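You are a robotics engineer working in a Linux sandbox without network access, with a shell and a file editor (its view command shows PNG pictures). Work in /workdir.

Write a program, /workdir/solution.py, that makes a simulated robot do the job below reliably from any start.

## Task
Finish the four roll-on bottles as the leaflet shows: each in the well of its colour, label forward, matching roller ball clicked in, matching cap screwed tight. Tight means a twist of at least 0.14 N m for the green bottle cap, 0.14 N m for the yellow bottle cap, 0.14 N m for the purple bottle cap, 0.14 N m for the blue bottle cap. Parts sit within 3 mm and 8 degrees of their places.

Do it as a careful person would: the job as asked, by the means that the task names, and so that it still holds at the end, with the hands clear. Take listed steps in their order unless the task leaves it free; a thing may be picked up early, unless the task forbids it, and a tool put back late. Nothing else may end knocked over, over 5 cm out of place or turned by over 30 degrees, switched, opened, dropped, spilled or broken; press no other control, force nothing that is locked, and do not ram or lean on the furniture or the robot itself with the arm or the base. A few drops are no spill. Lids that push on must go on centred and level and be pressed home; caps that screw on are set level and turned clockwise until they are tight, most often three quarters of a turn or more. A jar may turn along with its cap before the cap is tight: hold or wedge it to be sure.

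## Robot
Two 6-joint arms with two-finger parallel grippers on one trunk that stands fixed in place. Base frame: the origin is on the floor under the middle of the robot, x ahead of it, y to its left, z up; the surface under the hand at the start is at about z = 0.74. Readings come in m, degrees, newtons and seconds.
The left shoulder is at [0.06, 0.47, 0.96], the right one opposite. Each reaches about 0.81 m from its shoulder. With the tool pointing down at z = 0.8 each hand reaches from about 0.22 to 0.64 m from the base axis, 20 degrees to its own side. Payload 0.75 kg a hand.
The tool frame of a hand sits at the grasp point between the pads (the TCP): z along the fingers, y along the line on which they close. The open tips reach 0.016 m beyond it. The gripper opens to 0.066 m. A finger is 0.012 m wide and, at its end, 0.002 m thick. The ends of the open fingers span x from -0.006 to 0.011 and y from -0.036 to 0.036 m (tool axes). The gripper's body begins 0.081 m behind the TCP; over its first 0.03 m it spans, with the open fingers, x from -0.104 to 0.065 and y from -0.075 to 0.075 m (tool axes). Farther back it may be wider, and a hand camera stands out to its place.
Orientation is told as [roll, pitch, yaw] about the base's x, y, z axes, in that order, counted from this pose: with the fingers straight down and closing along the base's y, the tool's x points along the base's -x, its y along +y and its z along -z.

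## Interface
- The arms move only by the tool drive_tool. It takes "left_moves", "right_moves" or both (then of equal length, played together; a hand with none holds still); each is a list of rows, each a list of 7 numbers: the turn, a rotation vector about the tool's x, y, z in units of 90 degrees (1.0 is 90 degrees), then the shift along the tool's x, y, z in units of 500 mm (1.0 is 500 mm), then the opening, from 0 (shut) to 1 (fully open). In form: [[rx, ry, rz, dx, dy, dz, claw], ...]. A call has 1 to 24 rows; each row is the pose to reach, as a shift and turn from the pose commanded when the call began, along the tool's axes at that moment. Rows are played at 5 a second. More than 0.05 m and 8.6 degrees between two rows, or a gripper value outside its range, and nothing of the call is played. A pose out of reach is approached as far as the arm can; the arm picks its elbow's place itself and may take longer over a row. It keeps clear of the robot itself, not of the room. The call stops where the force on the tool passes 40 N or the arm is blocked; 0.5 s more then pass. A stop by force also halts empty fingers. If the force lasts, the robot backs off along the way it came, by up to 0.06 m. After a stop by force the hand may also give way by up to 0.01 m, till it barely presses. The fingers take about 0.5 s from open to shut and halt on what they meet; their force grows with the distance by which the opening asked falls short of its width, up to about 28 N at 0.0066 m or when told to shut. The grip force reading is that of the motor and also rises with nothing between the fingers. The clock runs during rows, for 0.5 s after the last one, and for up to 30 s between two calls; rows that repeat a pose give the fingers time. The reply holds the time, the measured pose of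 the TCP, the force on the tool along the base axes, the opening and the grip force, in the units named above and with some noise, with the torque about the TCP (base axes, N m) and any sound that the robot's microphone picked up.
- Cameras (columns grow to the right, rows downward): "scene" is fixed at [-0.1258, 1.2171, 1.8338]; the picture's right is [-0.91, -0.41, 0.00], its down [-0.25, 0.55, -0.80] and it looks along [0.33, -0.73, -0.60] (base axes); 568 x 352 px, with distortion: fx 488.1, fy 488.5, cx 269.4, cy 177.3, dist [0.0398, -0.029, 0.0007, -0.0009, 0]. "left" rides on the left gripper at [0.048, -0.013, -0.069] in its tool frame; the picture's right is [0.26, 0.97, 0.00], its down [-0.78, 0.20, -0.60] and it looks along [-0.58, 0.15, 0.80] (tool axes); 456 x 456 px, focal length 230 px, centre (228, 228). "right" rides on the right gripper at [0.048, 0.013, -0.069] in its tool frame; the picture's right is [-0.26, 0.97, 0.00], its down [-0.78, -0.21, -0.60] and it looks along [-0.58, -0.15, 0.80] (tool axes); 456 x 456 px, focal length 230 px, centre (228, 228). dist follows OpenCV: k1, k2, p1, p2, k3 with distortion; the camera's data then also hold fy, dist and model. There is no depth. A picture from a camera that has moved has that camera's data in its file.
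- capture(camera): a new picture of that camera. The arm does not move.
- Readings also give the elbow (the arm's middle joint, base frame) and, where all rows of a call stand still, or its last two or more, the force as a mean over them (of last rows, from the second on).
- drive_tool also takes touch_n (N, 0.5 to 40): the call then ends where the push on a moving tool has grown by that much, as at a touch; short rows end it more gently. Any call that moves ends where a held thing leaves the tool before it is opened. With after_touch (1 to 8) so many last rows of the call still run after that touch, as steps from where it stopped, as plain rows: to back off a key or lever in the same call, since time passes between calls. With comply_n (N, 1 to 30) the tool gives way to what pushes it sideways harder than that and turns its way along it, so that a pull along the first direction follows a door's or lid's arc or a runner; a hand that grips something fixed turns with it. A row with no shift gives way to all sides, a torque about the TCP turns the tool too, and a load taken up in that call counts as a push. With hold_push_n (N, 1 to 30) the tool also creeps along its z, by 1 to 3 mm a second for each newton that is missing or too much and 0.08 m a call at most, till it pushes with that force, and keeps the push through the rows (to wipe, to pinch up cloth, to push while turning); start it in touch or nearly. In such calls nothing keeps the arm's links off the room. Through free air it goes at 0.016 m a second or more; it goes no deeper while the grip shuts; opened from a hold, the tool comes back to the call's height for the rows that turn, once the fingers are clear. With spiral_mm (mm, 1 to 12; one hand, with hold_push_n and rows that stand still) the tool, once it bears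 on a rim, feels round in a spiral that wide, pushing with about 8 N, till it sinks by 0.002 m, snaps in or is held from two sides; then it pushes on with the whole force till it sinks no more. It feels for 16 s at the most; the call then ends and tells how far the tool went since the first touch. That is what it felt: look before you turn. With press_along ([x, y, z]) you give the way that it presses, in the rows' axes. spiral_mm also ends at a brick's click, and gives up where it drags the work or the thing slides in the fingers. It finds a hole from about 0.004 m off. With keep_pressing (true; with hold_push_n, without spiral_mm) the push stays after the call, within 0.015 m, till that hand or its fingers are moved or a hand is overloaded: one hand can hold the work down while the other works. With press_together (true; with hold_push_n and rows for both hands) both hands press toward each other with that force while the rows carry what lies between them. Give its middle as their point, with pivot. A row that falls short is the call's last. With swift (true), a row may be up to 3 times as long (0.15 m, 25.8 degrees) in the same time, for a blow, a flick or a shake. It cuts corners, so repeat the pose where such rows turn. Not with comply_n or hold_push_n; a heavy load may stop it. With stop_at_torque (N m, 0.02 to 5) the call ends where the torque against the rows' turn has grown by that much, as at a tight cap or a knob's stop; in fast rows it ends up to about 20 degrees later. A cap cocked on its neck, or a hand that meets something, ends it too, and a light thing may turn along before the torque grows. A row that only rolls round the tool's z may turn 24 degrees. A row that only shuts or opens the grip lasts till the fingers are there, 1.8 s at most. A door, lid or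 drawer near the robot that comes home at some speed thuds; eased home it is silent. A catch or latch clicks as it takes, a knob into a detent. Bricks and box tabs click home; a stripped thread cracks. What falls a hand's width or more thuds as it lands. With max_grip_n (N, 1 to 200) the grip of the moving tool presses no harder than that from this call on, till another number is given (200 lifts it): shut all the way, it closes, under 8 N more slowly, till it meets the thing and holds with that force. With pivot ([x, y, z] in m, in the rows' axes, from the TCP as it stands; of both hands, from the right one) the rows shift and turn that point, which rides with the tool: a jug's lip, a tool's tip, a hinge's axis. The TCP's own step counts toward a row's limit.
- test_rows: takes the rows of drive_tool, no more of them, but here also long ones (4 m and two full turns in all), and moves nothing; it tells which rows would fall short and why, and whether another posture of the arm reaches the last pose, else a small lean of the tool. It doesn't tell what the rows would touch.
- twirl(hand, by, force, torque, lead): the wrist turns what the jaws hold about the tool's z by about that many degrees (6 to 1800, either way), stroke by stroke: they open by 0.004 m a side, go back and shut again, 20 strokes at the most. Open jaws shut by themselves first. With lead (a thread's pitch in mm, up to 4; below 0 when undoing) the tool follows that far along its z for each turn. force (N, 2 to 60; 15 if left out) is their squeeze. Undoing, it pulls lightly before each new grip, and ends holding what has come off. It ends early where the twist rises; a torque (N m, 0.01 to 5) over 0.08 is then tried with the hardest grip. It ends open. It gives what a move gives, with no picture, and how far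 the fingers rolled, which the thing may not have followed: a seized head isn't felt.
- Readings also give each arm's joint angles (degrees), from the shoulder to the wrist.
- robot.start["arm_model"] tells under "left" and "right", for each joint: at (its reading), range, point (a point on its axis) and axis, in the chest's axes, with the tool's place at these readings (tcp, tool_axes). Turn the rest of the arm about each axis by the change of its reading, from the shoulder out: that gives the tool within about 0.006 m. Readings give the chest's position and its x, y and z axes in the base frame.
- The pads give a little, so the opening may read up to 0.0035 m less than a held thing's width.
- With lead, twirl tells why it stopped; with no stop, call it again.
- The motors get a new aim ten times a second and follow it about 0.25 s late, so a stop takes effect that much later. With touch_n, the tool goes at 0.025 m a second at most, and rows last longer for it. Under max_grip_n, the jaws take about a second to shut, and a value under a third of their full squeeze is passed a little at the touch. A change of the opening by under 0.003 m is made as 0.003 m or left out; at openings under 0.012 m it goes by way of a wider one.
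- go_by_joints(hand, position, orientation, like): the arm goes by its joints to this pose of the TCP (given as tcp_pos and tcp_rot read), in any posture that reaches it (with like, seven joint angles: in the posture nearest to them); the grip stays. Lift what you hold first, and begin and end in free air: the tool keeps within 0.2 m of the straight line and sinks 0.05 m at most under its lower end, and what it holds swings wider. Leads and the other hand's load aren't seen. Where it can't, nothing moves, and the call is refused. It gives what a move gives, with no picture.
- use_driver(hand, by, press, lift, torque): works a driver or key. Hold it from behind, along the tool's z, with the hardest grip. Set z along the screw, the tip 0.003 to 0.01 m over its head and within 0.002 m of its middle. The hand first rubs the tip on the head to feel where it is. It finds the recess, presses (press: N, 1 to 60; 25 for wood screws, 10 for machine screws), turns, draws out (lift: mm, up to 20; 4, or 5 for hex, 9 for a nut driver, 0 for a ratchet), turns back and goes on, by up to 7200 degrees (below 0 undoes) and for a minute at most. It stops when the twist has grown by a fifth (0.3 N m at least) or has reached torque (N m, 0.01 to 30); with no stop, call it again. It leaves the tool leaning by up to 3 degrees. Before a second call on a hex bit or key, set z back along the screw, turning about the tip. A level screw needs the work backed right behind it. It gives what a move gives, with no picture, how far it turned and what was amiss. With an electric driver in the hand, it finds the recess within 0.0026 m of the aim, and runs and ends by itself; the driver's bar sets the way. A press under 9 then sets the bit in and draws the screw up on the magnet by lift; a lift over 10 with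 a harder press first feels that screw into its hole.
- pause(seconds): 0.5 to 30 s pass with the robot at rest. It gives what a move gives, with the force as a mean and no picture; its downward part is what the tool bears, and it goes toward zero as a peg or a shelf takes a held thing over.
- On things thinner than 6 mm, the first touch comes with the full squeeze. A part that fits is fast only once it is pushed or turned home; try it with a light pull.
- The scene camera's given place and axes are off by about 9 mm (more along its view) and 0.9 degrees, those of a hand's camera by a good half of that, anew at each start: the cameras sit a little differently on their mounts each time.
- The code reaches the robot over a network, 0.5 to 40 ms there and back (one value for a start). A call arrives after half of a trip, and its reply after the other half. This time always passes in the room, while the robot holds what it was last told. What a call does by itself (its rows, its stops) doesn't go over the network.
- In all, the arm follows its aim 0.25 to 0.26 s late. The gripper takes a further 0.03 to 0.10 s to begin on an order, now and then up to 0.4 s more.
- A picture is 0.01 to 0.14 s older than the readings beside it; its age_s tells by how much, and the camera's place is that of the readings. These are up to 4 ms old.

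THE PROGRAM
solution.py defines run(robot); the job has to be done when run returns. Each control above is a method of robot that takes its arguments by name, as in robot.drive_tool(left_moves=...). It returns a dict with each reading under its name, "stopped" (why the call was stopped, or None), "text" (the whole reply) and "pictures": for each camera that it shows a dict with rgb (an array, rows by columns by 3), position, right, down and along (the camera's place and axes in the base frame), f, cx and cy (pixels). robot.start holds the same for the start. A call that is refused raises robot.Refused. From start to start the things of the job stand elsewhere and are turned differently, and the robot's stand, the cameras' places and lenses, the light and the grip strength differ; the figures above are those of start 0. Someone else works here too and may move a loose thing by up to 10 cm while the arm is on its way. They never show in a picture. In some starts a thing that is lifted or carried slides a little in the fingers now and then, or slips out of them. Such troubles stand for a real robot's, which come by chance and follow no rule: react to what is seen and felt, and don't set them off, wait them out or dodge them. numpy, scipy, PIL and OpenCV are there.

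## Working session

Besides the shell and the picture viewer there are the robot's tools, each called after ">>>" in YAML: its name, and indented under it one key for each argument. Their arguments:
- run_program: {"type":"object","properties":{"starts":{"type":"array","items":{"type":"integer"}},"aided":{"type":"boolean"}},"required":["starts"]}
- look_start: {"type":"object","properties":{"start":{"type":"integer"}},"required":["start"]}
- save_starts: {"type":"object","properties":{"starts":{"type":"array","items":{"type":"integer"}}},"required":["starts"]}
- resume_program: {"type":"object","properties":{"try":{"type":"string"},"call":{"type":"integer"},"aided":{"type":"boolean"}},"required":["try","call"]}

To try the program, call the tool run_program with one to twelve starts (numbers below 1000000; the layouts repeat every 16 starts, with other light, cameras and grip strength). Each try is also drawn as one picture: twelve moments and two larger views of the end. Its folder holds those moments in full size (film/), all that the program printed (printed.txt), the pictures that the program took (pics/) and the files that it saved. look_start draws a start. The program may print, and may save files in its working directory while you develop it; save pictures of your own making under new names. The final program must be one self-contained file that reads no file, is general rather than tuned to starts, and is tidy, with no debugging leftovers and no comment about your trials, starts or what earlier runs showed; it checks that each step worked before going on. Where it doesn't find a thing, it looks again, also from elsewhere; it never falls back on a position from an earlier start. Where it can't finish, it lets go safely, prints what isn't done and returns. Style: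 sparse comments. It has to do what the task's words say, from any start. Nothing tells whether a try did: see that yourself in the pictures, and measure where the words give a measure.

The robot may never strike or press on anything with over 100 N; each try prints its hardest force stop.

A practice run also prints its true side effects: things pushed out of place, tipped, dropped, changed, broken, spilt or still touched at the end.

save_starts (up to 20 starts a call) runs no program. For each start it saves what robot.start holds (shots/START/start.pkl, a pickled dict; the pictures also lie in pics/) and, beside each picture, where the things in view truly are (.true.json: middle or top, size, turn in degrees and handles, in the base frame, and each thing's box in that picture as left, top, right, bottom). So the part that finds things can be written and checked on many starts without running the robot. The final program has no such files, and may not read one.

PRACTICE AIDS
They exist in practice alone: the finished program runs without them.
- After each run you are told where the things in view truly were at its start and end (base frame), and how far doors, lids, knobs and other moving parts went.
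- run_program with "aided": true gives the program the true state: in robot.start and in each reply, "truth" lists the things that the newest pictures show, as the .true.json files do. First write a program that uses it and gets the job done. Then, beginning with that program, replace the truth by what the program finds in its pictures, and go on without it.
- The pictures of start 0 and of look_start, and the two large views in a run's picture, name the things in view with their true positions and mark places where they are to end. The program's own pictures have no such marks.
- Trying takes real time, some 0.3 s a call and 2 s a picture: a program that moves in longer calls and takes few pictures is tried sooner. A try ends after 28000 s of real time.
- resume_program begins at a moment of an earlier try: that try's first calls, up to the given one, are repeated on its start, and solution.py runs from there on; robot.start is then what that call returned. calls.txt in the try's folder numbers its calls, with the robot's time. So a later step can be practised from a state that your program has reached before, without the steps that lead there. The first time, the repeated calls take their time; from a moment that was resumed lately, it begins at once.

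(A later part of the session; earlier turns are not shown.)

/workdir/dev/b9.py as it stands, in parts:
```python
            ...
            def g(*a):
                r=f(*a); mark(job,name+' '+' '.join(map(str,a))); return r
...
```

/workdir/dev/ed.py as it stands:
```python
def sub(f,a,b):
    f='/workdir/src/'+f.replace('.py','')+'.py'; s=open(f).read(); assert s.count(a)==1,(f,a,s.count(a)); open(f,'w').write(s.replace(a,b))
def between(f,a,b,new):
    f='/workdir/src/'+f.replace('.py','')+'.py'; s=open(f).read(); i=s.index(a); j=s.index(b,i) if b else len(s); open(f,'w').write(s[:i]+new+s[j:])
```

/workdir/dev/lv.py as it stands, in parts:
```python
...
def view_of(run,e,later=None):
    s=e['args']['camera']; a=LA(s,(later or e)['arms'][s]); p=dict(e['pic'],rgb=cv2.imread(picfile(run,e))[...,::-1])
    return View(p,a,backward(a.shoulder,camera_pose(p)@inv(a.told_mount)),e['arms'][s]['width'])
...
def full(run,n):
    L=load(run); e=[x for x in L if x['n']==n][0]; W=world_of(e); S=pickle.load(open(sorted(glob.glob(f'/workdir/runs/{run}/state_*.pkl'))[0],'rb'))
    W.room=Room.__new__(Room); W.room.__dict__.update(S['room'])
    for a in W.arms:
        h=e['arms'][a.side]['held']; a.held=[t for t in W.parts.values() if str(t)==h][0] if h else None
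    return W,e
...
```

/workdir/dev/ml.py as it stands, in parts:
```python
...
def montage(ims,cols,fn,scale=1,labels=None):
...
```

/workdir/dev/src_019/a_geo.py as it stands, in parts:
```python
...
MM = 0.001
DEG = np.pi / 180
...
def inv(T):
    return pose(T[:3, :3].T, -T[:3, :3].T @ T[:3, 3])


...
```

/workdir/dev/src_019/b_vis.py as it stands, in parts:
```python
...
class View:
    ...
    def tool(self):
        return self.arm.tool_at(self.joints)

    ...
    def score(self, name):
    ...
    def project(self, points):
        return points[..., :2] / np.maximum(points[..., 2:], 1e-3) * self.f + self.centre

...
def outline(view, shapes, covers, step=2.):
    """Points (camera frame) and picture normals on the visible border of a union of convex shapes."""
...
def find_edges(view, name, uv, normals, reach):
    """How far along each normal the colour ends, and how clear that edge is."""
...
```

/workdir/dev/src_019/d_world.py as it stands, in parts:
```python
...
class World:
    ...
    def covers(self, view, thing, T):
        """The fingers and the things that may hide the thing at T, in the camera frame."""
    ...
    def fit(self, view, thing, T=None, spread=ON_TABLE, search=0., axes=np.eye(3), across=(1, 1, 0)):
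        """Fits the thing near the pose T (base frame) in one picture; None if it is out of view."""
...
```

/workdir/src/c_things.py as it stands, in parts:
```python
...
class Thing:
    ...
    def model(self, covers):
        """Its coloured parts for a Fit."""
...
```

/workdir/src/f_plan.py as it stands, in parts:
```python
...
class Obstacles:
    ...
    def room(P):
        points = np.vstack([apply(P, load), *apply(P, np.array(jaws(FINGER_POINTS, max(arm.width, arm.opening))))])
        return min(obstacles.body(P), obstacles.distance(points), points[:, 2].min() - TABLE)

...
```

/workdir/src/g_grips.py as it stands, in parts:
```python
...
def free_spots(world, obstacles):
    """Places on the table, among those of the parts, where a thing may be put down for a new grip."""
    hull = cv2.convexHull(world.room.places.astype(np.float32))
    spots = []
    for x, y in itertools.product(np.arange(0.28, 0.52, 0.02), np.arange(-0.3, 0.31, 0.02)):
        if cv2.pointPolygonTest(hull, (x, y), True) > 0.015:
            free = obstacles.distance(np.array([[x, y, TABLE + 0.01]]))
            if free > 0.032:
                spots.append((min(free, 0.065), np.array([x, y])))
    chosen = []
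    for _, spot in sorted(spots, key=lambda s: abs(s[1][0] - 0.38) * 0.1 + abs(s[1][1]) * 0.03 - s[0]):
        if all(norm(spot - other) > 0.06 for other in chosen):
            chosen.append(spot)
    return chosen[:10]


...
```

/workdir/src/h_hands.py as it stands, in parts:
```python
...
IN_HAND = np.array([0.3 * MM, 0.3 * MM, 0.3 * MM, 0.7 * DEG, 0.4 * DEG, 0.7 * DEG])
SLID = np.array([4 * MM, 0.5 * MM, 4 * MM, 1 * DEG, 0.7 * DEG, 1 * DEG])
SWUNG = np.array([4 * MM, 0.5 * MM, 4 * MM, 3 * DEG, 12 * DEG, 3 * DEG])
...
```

```bash
cd /workdir; cat > /tmp/e.py <<'E'
exec(open('/workdir/dev/ed.py').read())
sub('g_grips','''    hull = cv2.convexHull(world.room.places.astype(np.float32))
    spots = []
''','''    low, high, spots = world.room.places.min(0) + 0.01, world.room.places.max(0) - 0.01, []
''')
sub('g_grips',"cv2.pointPolygonTest(hull, (x, y), True) > 0.015","(low < [x, y]).all() and (high > [x, y]).all()")
E
python3 /tmp/e.py; export OMP_NUM_THREADS=1 OPENBLAS_NUM_THREADS=1; python3 dev/t46.py 0 0 1 3; python3 dev/lv.py 019_start44 96 168 | cut -c1-170
```

```text
bad 0 of 1 moves 6.0 worst [11.9 11.9 11.9 11.9] 7s each
96 r set_bottle/set_on/insert/sink/move 2 t148 p [ 500.5 -102.2   70.8] err [-0.3  0.2  0.6] 0.1 F [-7.1 -5.3 -0.3] Tz 0.00 w29.2 g33 
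97 r set_bottle/set_on/insert/sink/move 2 t148 p [ 500.2 -102.9   65.2] err [-0.6 -0.6 -1.5] 0.2 F [-4.2 -2.3  1.1] Tz -0.02 w29.2 g33 
98 r set_bottle/set_on/insert/sink/move 2 t149 p [ 500.  -103.1   63.5] err [-0.8 -0.7  0.3] 0.3 F [-0.2 -0.7  0.8] Tz -0.02 w29.2 g33 
99 r set_bottle/set_on/insert/sink/move 2 t150 p [ 500.1 -102.8   60.2] err [-0.7 -0.4  0.5] 0.3 F [-0.2  0.1  1.3] Tz 0.01 w29.2 g33 
100 r set_bottle/set_on/insert/sink/move 2 t151 p [ 500.  -102.9   56.2] err [-0.8 -0.5  0. ] 0.3 F [-3.2 -2.9  2.8] Tz -0.02 w29.2 g33 
101 r set_bottle/set_on/insert/sink/move 2 t152 p [ 500.9 -102.1   56.1] err [0.1 0.3 3.4] 0.1 F [-1.4 -0.2  7.3] Tz -0.06 w29.2 g33 
102 r set_bottle/set_on/leave/relax/move 2 t153 p [ 500.8 -102.    56.2] err [-0.1 -0.   0.1] 0.1 F [0.  0.6 6.4] Tz -0.06 w29.2 g33 
103 r set_bottle/set_on/leave/let_go/open_to 1 t154 p [ 499.7 -102.9   54.2] err [-1.2 -0.9 -1.9] 0.5 F [-4.5 -4.4  1.2] Tz -0.02 w40.2 g0 
104 r set_bottle/set_on/leave/let_go/move 5 t156 p [ 500.5 -101.2  106.4] err [-0.4  0.7  0.1] 0.2 F [ 1.3  0.1 -3.4] Tz 0.01 w40.2 g0 
105 r tle/set_on/inspect/from_front/look_at/travel 24 t161 p [497.1 -90.3 119.8] err [ 2.  -0.9 26.3] 21.7 F [-1.   0.1  1.1] Tz -0.01 w65.9 g0 
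106 r tle/set_on/inspect/from_front/look_at/travel 8 t163 p [493.5 -90.6  84.2] err [-1.6 -1.2 -9.3] 0.8 F [5.8 5.2 0.2] Tz -0.01 w65.9 g0 
107 LOOK right set_bottle/set_on/inspect/from_front/look_at/look
108 r /set_on/insert/fetch/take/travel/park/travel 23 t169 p [ 305.2 -434.2  288.4] err [35.2 15.7  8.4] 14.5 F [3.4 1.  1.9] Tz 0.01 w65.9 g0 
109 r /set_on/insert/fetch/take/travel/park/travel 4 t170 p [ 270.6 -450.7  278.7] err [ 0.6 -0.8 -1.3] 0.1 F [3.2 0.7 2.1] Tz 0.03 w65.9 g0 
110 l set_bottle/set_on/insert/fetch/take/travel 23 t175 p [366. 236. 163.] err [10.1 37.5 65.5] 28.7 F [-5.   2.6  1.8] Tz -0.02 w65.9 g0 
111 l set_bottle/set_on/insert/fetch/take/travel 9 t178 p [356.1 199.6  97.2] err [ 0.2  1.1 -0.3] 0.1 F [0.6 0.2 1.5] Tz -0.01 w65.9 g0 
112 LOOK left set_bottle/set_on/insert/fetch/take/look
113 l set_bottle/set_on/insert/fetch/take/move 3 t179 p [355.9 199.1  69.8] err [-0.7  0.3  0.3] 0.4 F [ 1.1 -0.4  1.9] Tz -0.05 w42.9 g0 
114 LOOK left set_bottle/set_on/insert/fetch/take/look
115 l set_bottle/set_on/insert/fetch/take/move 3 t180 p [356.8 197.7  55.1] err [ 0.2 -1.1 -0.5] 0.2 F [-2.8  2.3  2.2] Tz -0.08 w42.9 g0 
116 l set_bottle/set_on/insert/fetch/take/move 2 t181 p [356.2 199.1  46.9] err [-0.4  0.2 -0.7] 0.2 F [ 0.9 -1.   1.2] Tz 0.02 w42.9 g0 
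117 l set_bottle/set_on/insert/fetch/take/open_to 1 t183 p [356.1 199.4  46.7] err [-0.5  0.6 -0.9] 0.3 F [ 2.8 -0.9  6.5] Tz -0.03 w29.2 g33 
118 l set_bottle/set_on/insert/fetch/take/move 3 t184 p [357.  198.6  85.9] err [ 0.4 -0.2 -1.7] 0.1 F [ 1.2 -1.2 -3.7] Tz 0.01 w29.2 g33 
119 LOOK left set_bottle/set_on/insert/fetch/take/look
120 l set_bottle/set_on/insert/hover/travel 24 t189 p [491.6 -48.  124.9] err [ 0.2  1.6 22.6] 0.4 F [ 0.9 -0.5  0.8] Tz -0.07 w29.2 g33 
121 l set_bottle/set_on/insert/hover/travel 3 t190 p [491.  -47.7 100.7] err [-0.5  2.  -1.6] 0.4 F [1.2 0.2 1.3] Tz -0.07 w29.2 g32 
122 LOOK left set_bottle/set_on/insert/hover/look
123 l set_bottle/set_on/insert/hover/travel 3 t192 p [492.4 -52.4  98.6] err [-0.5  1.  -1.1] 0.2 F [-8.1  7.3  0. ] Tz 0.08 w29.2 g33 
124 LOOK left set_bottle/set_on/insert/hover/look
125 l set_bottle/set_on/insert/sink/move 2 t193 p [493.2 -53.2  92.5] err [0.3 0.3 0.8] 0.3 F [-5.7  6.1  0.7] Tz -0.08 w29.2 g33 
126 l set_bottle/set_on/insert/sink/move 2 t194 p [492.2 -52.6  82.2] err [-0.6  0.9 -3.5] 0.2 F [-2.8  1.8  0. ] Tz 0.02 w29.2 g33 
127 l set_bottle/set_on/insert/sink/move 2 t195 p [491.6 -53.2  80.4] err [-1.2  0.3 -1.3] 0.4 F [-6.8  5.5  0.3] Tz -0.01 w29.2 g33 
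128 l set_bottle/set_on/insert/sink/move 2 t196 p [492.2 -52.7  77.1] err [-0.6  0.7 -2.6] 0.1 F [-0.9  2.1  0.2] Tz -0.02 w29.2 g33 
129 l set_bottle/set_on/insert/sink/move 2 t197 p [494.1 -53.5  76.8] err [ 1.3 -0.   2.1] 0.4 F [-7.1  7.   2.5] Tz -0.03 w29.2 g33 
130 l set_bottle/set_on/insert/sink/move 2 t198 p [494.2 -53.6  76.8] err [ 1.4 -0.1  5.6] 0.3 F [-10.5  10.3   7.2] Tz 0.07 w29.2 g33 
131 l set_bottle/set_on/insert/seek_hole 10 t205 p [492.8 -53.7  66.3] err [-0.  -0.2 -4.9] 1.2 F [-1.9  0.8  0.1] Tz 0.14 w29.2 g33 stopped in row 10 (left hand): it san
132 r set_bottle/set_on/insert/seek_hole 0 t207 p [ 269.2 -450.8  277.7] err [-0.8 -0.9 -2.3] 0.1 F [ 1.  -0.8  0.3] Tz 0.00 w65.9 g0 
133 l set_bottle/set_on/insert/relax/move 2 t208 p [492.7 -53.7  66.3] err [-0.1 -0.1  0. ] 0.1 F [ 2.9 -3.  -2.6] Tz 0.04 w29.2 g33 
134 l set_bottle/set_on/insert/move 5 t209 p [492.6 -53.4  89.6] err [-0.1  0.2 -1.2] 0.3 F [ 1.2  0.1 -4. ] Tz 0.10 w29.2 g33 
135 l front/look_at/travel/park/travel/regain_step 0 t210 p [492.7 -52.9  90.2] err [-0.   0.7 -0.6] 0.4 F [ 1.  -0.9 -3.4] Tz 0.07 w29.2 g33 
136 l e_rack/from_front/look_at/travel/park/travel 18 t214 p [267.8 450.7 279.3] err [-2.2  0.6 -0.7] 0.3 F [ 3.2 -1.3  0.3] Tz 0.02 w29.2 g33 
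137 r nsert/measure_rack/from_front/look_at/travel 19 t219 p [476.2 -13.7 129.8] err [-3.7  3.1  0.8] 0.8 F [-8.  -8.  -1.5] Tz 0.00 w65.9 g0 
138 LOOK right set_bottle/set_on/insert/measure_rack/from_front/look_at/look
139 r ottle/set_on/insert/hover/travel/park/travel 20 t223 p [ 269.6 -450.   278.5] err [-0.4 -0.1 -1.5] 0.5 F [3.4 0.  0.4] Tz 0.01 w65.9 g0 
140 l set_bottle/set_on/insert/hover/travel 18 t227 p [490.5 -54.3  98.5] err [-2.7 -1.5 -1.2] 0.4 F [-8.1  7.1  0.4] Tz 0.02 w29.2 g33 
141 LOOK left set_bottle/set_on/insert/hover/look
142 l set_bottle/set_on/insert/sink/move 3 t229 p [492.3 -51.1  86. ] err [-0.6  1.3 -5.6] 0.7 F [ 9.2 -8.3 -4. ] Tz -0.10 w29.2 g33 
143 l set_bottle/set_on/insert/sink/move 2 t230 p [493.1 -51.6  85.3] err [ 0.2  0.7 -0.3] 0.3 F [10.  -8.3 -2.2] Tz -0.10 w29.2 g32 
144 l set_bottle/set_on/insert/sink/move 3 t231 p [492.9 -53.3  82.5] err [ 0.  -0.9  0.9] 0.4 F [-6.1  6.2  1.7] Tz -0.06 w29.2 g34 
145 l set_bottle/set_on/insert/sink/move 2 t232 p [492.8 -52.5  80. ] err [-0.2 -0.1  0.4] 0.1 F [0.3 0.  0.6] Tz -0.05 w29.2 g33 
146 l set_bottle/set_on/insert/sink/move 2 t233 p [493.7 -53.6  77. ] err [ 0.8 -1.2  2.4] 0.3 F [-4.6  3.8  1.6] Tz -0.09 w29.2 g34 
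147 l set_bottle/set_on/insert/sink/move 2 t234 p [494.5 -53.4  76.8] err [ 1.6 -1.   5.7] 0.5 F [-0.3  2.3  8.1] Tz 0.06 w29.2 g34 
148 l set_bottle/set_on/insert/seek_hole 10 t241 p [493.1 -53.7  67.1] err [ 0.1 -1.4 -4. ] 1.4 F [-1.7  0.3 -0.2] Tz 0.17 w29.2 g33 stopped in row 10 (left hand): it san
149 r set_bottle/set_on/insert/seek_hole 0 t243 p [ 268.4 -450.7  277.1] err [-1.6 -0.8 -2.9] 0.6 F [ 1.1 -0.2  0.2] Tz -0.01 w65.9 g0 
150 l set_bottle/set_on/insert/relax/move 2 t244 p [492.9 -53.9  67.2] err [-0.1 -0.2  0.1] 0.1 F [-4.7  2.4 -1.9] Tz 0.16 w29.2 g32 
151 l set_bottle/set_on/insert/move 4 t245 p [492.9 -54.1  90.6] err [-0.  -0.3 -0.2] 0.6 F [ 4.9 -3.9 -4.7] Tz 0.09 w29.2 g34 
152 l front/look_at/travel/park/travel/regain_step 0 t246 p [493.3 -52.9  91.4] err [0.4 0.8 0.6] 0.3 F [ 0.4 -0.8 -4.4] Tz 0.07 w29.2 g33 
153 l e_rack/from_front/look_at/travel/park/travel 18 t250 p [269.1 449.9 280.1] err [-0.9 -0.2  0.1] 0.2 F [ 3.6 -0.3  0.5] Tz -0.02 w29.2 g33 
154 r nsert/measure_rack/from_front/look_at/travel 19 t254 p [476.8 -12.2 127.6] err [-3.4  4.  -1.4] 0.9 F [-8.  -7.  -0.3] Tz 0.01 w65.9 g0 
155 LOOK right set_bottle/set_on/insert/measure_rack/from_front/look_at/look
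156 r ottle/set_on/insert/hover/travel/park/travel 20 t259 p [ 271.7 -448.4  276.8] err [ 1.7  1.5 -3.2] 0.7 F [3.3 1.3 1.4] Tz -0.02 w65.9 g0 
157 l set_bottle/set_on/insert/hover/travel 18 t263 p [489.  -54.   97.2] err [-2.9 -1.9 -2.5] 0.5 F [-5.6  4.   0.1] Tz -0.09 w29.2 g33 
158 LOOK left set_bottle/set_on/insert/hover/look
159 l set_bottle/set_on/insert/sink/move 4 t265 p [490.8 -52.8  87.5] err [-1.2  0.8 -2.5] 0.5 F [-1.5  1.2  1.1] Tz -0.01 w29.2 g33 
160 l set_bottle/set_on/insert/sink/move 2 t266 p [491.6 -54.1  84.5] err [-0.4 -0.5  0.5] 0.2 F [-5.8  4.9  0.9] Tz -0.09 w29.2 g33 
161 l set_bottle/set_on/insert/sink/move 2 t267 p [491.3 -53.3  78.9] err [-0.7  0.3 -1.2] 0.2 F [0.9 0.1 1.5] Tz -0.10 w29.2 g33 
162 l set_bottle/set_on/insert/sink/move 2 t268 p [491.5 -53.4  76.6] err [-0.4  0.2 -1.5] 0.2 F [-3.2  3.   1.7] Tz -0.05 w29.2 g33 
163 l set_bottle/set_on/insert/sink/move 2 t268 p [491.6 -53.4  72.1] err [-0.3  0.2 -1. ] 0.2 F [-1.4  2.2  0.9] Tz -0.02 w29.2 g33 
164 l set_bottle/set_on/insert/sink/move 2 t269 p [491.5 -53.5  70.1] err [-0.4  0.1  0.5] 0.3 F [-1.2  0.6  1.4] Tz -0.12 w29.2 g33 
165 l set_bottle/set_on/insert/sink/move 2 t270 p [492.  -53.5  68.1] err [-0.   0.1  2. ] 0.7 F [-8.3  6.8  5.1] Tz -0.01 w29.2 g33 
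166 l set_bottle/set_on/insert/seek_hole 10 t276 p [491.2 -52.7  60.3] err [-0.7  0.9 -5.8] 1.7 F [-5.3  4.2  1.1] Tz 0.04 w29.2 g33 stopped in row 10 (left hand): it san
167 r set_bottle/set_on/insert/seek_hole 0 t278 p [ 269.7 -449.1  275.6] err [-0.3  0.8 -4.4] 0.8 F [2.2 0.3 0.8] Tz 0.00 w65.9 g0 
168 l set_bottle/set_on/leave/relax/move 2 t279 p [491.2 -52.7  60.6] err [-0.1 -0.1  0.2] 0.0 F [-3.2  1.7 -2.4] Tz 0.10 w29.2 g33 
```

```bash
cd /workdir; cat dev/crop.py dev/t42.py; python3 dev/t42.py 019_start44 | cut -c1-200; python3 dev/crop.py 019_start44 110 119 122 124 141 158 138
```

```text
# crop.py run size n1 n2 ... : zoomed crops about the held thing or the TCP, plain and with overlay
exec(open('/workdir/dev/lv.py').read().split("if __name__")[0])
run=sys.argv[1]; h=int(sys.argv[2]); L=load(run); ims=[]; lab=[]; k=max(2,int(round(225/h)))
for i,e in enumerate(L):
    if e['name']=='capture' and str(e['n']) in sys.argv[3:]:
        v=view_of(run,e); c=v.project(apply(inv(v.arm.mount),[0,0,.014])); c=np.clip(c,h,456-h).astype(int)
        o=overlay(run,e,L[min(i+1,len(L)-1)],k)[::-1,::-1]; p=cv2.resize(((v.rgb/255)**.75*255).astype('u1'),None,fx=k,fy=k,interpolation=cv2.INTER_CUBIC)
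        for im in (p,o): ims.append(im[(c[1]-h)*k:(c[1]+h)*k,(c[0]-h)*k:(c[0]+h)*k][::-1,::-1]); lab.append(e['n'])
montage(ims,4,'/workdir/v/a.png',1,lab)
# truth minus belief of the held thing at the last line-up step, in tool axes, and tool lean
exec(open('/workdir/dev/lv.py').read().split("if __name__")[0])
np.set_printoptions(precision=1,suppress=True)
R={}
for run in sys.argv[1:]:
    L=load(run); acc=[]; out=''
    for e in L:
        st=[x.split(':')[0] for x in e['stack']]; s=side_of(e); d=e['arms'][s]
        if e['name']=='drive_tool' and d['held'] and ('sink' in st or 'line_up' in st):
            c,k=d['held'].split(); W=world_of(e); seat=seats(W,W.parts[k,c])[0]; A=LA(s,d); A.note(e['reply']); T=A.tool@d['grasp']
            TR={t['name']:t for t in e['reply'].get('truth') or []}; t=TR.get(NAME[k]%c); r=TR.get('bottle rack')
            if t and r and (T-seat)[2,3]>ENTRY[k]+.001:
                w=np.array(r['centre'])+rot_z(r['yaw']*DEG)@[(COLOURS.index(c)-1.5)*.055,.006,0]
                if k!='bottle' and NAME['bottle']%c in TR: w=np.array(TR[NAME['bottle']%c]['centre'])
                M=apply(T,[0,0,.037*(k=='bottle')]); x=((np.array(t['centre'])-w)-(M-seat[:3,3]))/MM; h=heading(-A.tool[:3,0]+A.tool[:3,2]*0 if abs(A.tool[2,2])>.5 else A.tool[:3,2])
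                acc.append((rot_z(-h)@x)[:2]); tag=(k,s[0],e['n'],np.degrees(np.arccos(-A.tool[2,2])))
        elif acc:
            m=np.mean(acc,0); R.setdefault(tag[0],[]).append(m); acc=[]
            if norm(m)>1.9: out+=' %s %s #%d lean %.0f %s'%(*tag,m)
    print(run,out)
for k,v in R.items(): print(k,len(v),np.mean(v,0),np.std(v,0))
019_start44  bottle l #130 lean 36 [2.9 1.7] bottle l #147 lean 40 [2.1 2.4] bottle l #162 lean 40 [4.1 1.1] bottle l #237 lean 23 [2.1 1.1]
bottle 6 [2.4 1.3] [0.9 0.8]
roller 4 [-0.1  0.4] [1.2 0.8]
cap 3 [-1.4  0.3] [0.3 0.9]
```

View /workdir/v/a.png

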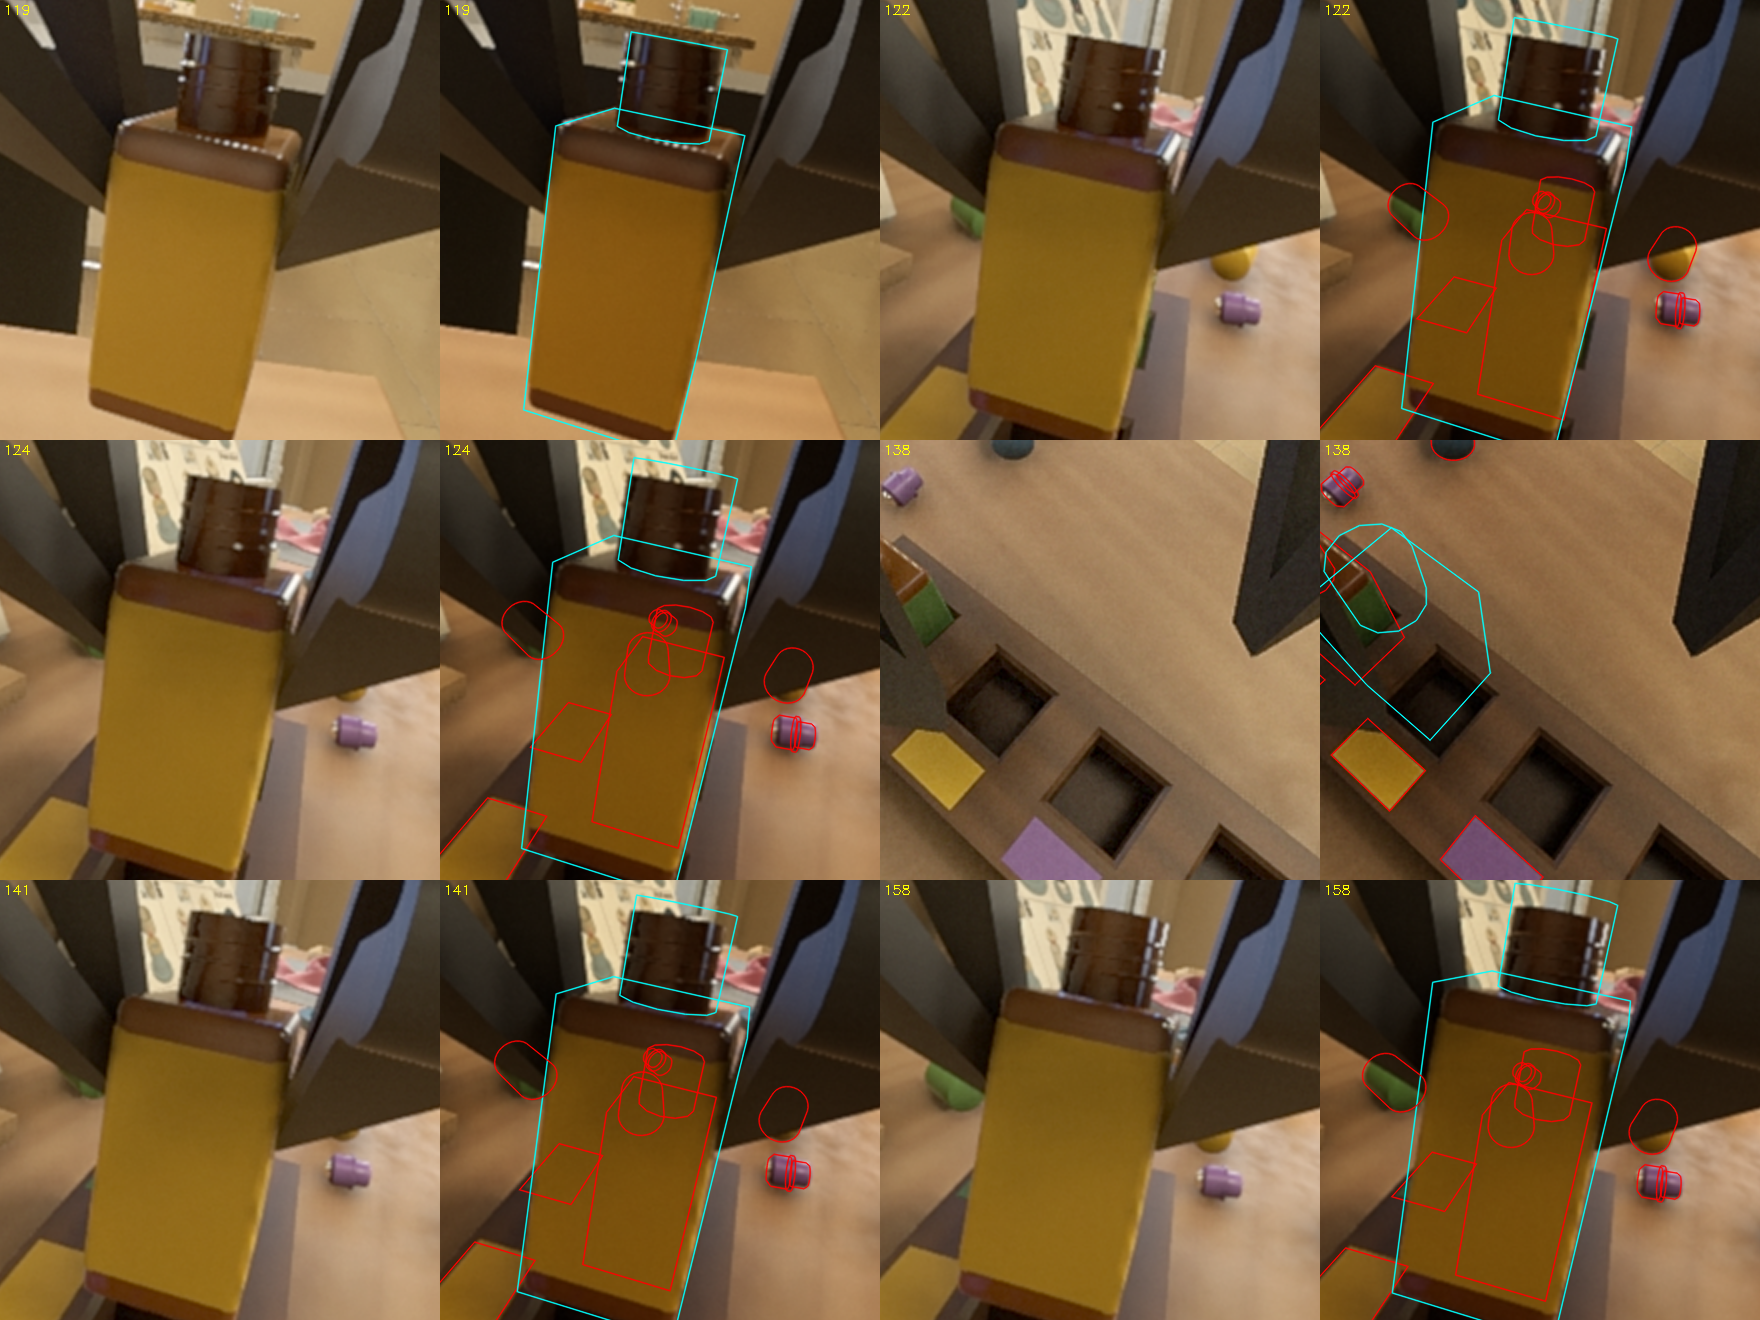

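```bash
cd /workdir; cat > dev/t49.py <<'E'
# t49 run n : in-hand fits, drawn
exec(open('/workdir/dev/lv.py').read().split("if __name__")[0])
run=sys.argv[1]; ims=[]
for n in map(int,sys.argv[2:]):
    W,e=full(run,n); v=view_of(run,e); a=[a for a in W.arms if a.side==v.arm.side][0]; t=a.held; tool=v.tool; t.T=tool@a.grasp
    sc=cv2.resize((np.clip(v.score(t.colour),0,1)*255).astype('u1')[...,None].repeat(3,2),None,fx=2,fy=2); ims.append(sc[::-1,::-1])
    for spread,reach in ((IN_HAND,0),(SLID,9*MM),(SWUNG,9*MM)):
        f=W.fit(v,t,tool@a.grasp,spread,reach,tool[:3,:3],(1,0,1)); g=inv(tool)@f.pose
        print(n,'%.2f %d/%d'%(f.good,f.seen,f.shown),(g-a.grasp)[:3,3]/MM,Rotation.from_matrix(g[:3,:3]@a.grasp[:3,:3].T).as_rotvec()/DEG)
        im=cv2.resize(v.rgb.astype('u1'),None,fx=2,fy=2)
        for name,sh,cov in t.model(W.covers(v,t,t.T))(f.T):
            P,N=outline(v,sh,cov); uv=v.project(P); o,c=find_edges(v,name,uv,N,2)
            for p,oo,cc in zip(uv,o,c): cv2.circle(im,tuple(((p+.5)*2).astype(int).tolist()),1,(0,255,0) if cc>.5 and abs(oo)<.8 else (255,0,0) if cc>.5 else (0,0,255),-1)
        ims.append(im[::-1,::-1])
montage([i[100:800,200:700] for i in ims],4,'/workdir/v/a.png',.9,['']*len(ims))
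E
python3 dev/t49.py 019_start44 119 122
```

```text
119 0.83 247/298 [-0.63  0.02 -0.05] [-0.63 -0.35 -0.13]
119 0.88 263/298 [-0.83 -0.03 -0.36] [-0.74 -1.05 -0.06]
119 0.93 279/300 [-0.99 -0.05 -0.98] [-1.17 -1.94 -0.08]
122 0.69 229/334 [ 0.01  0.28 -0.1 ] [ 0.25 -0.16  0.09]
122 0.68 203/298 [ 0.01  0.31 -0.15] [ 0.16 -0.22  0.1 ]
122 0.91 275/302 [-0.55  0.03 -2.59] [-1.96 -3.52 -0.05]
```

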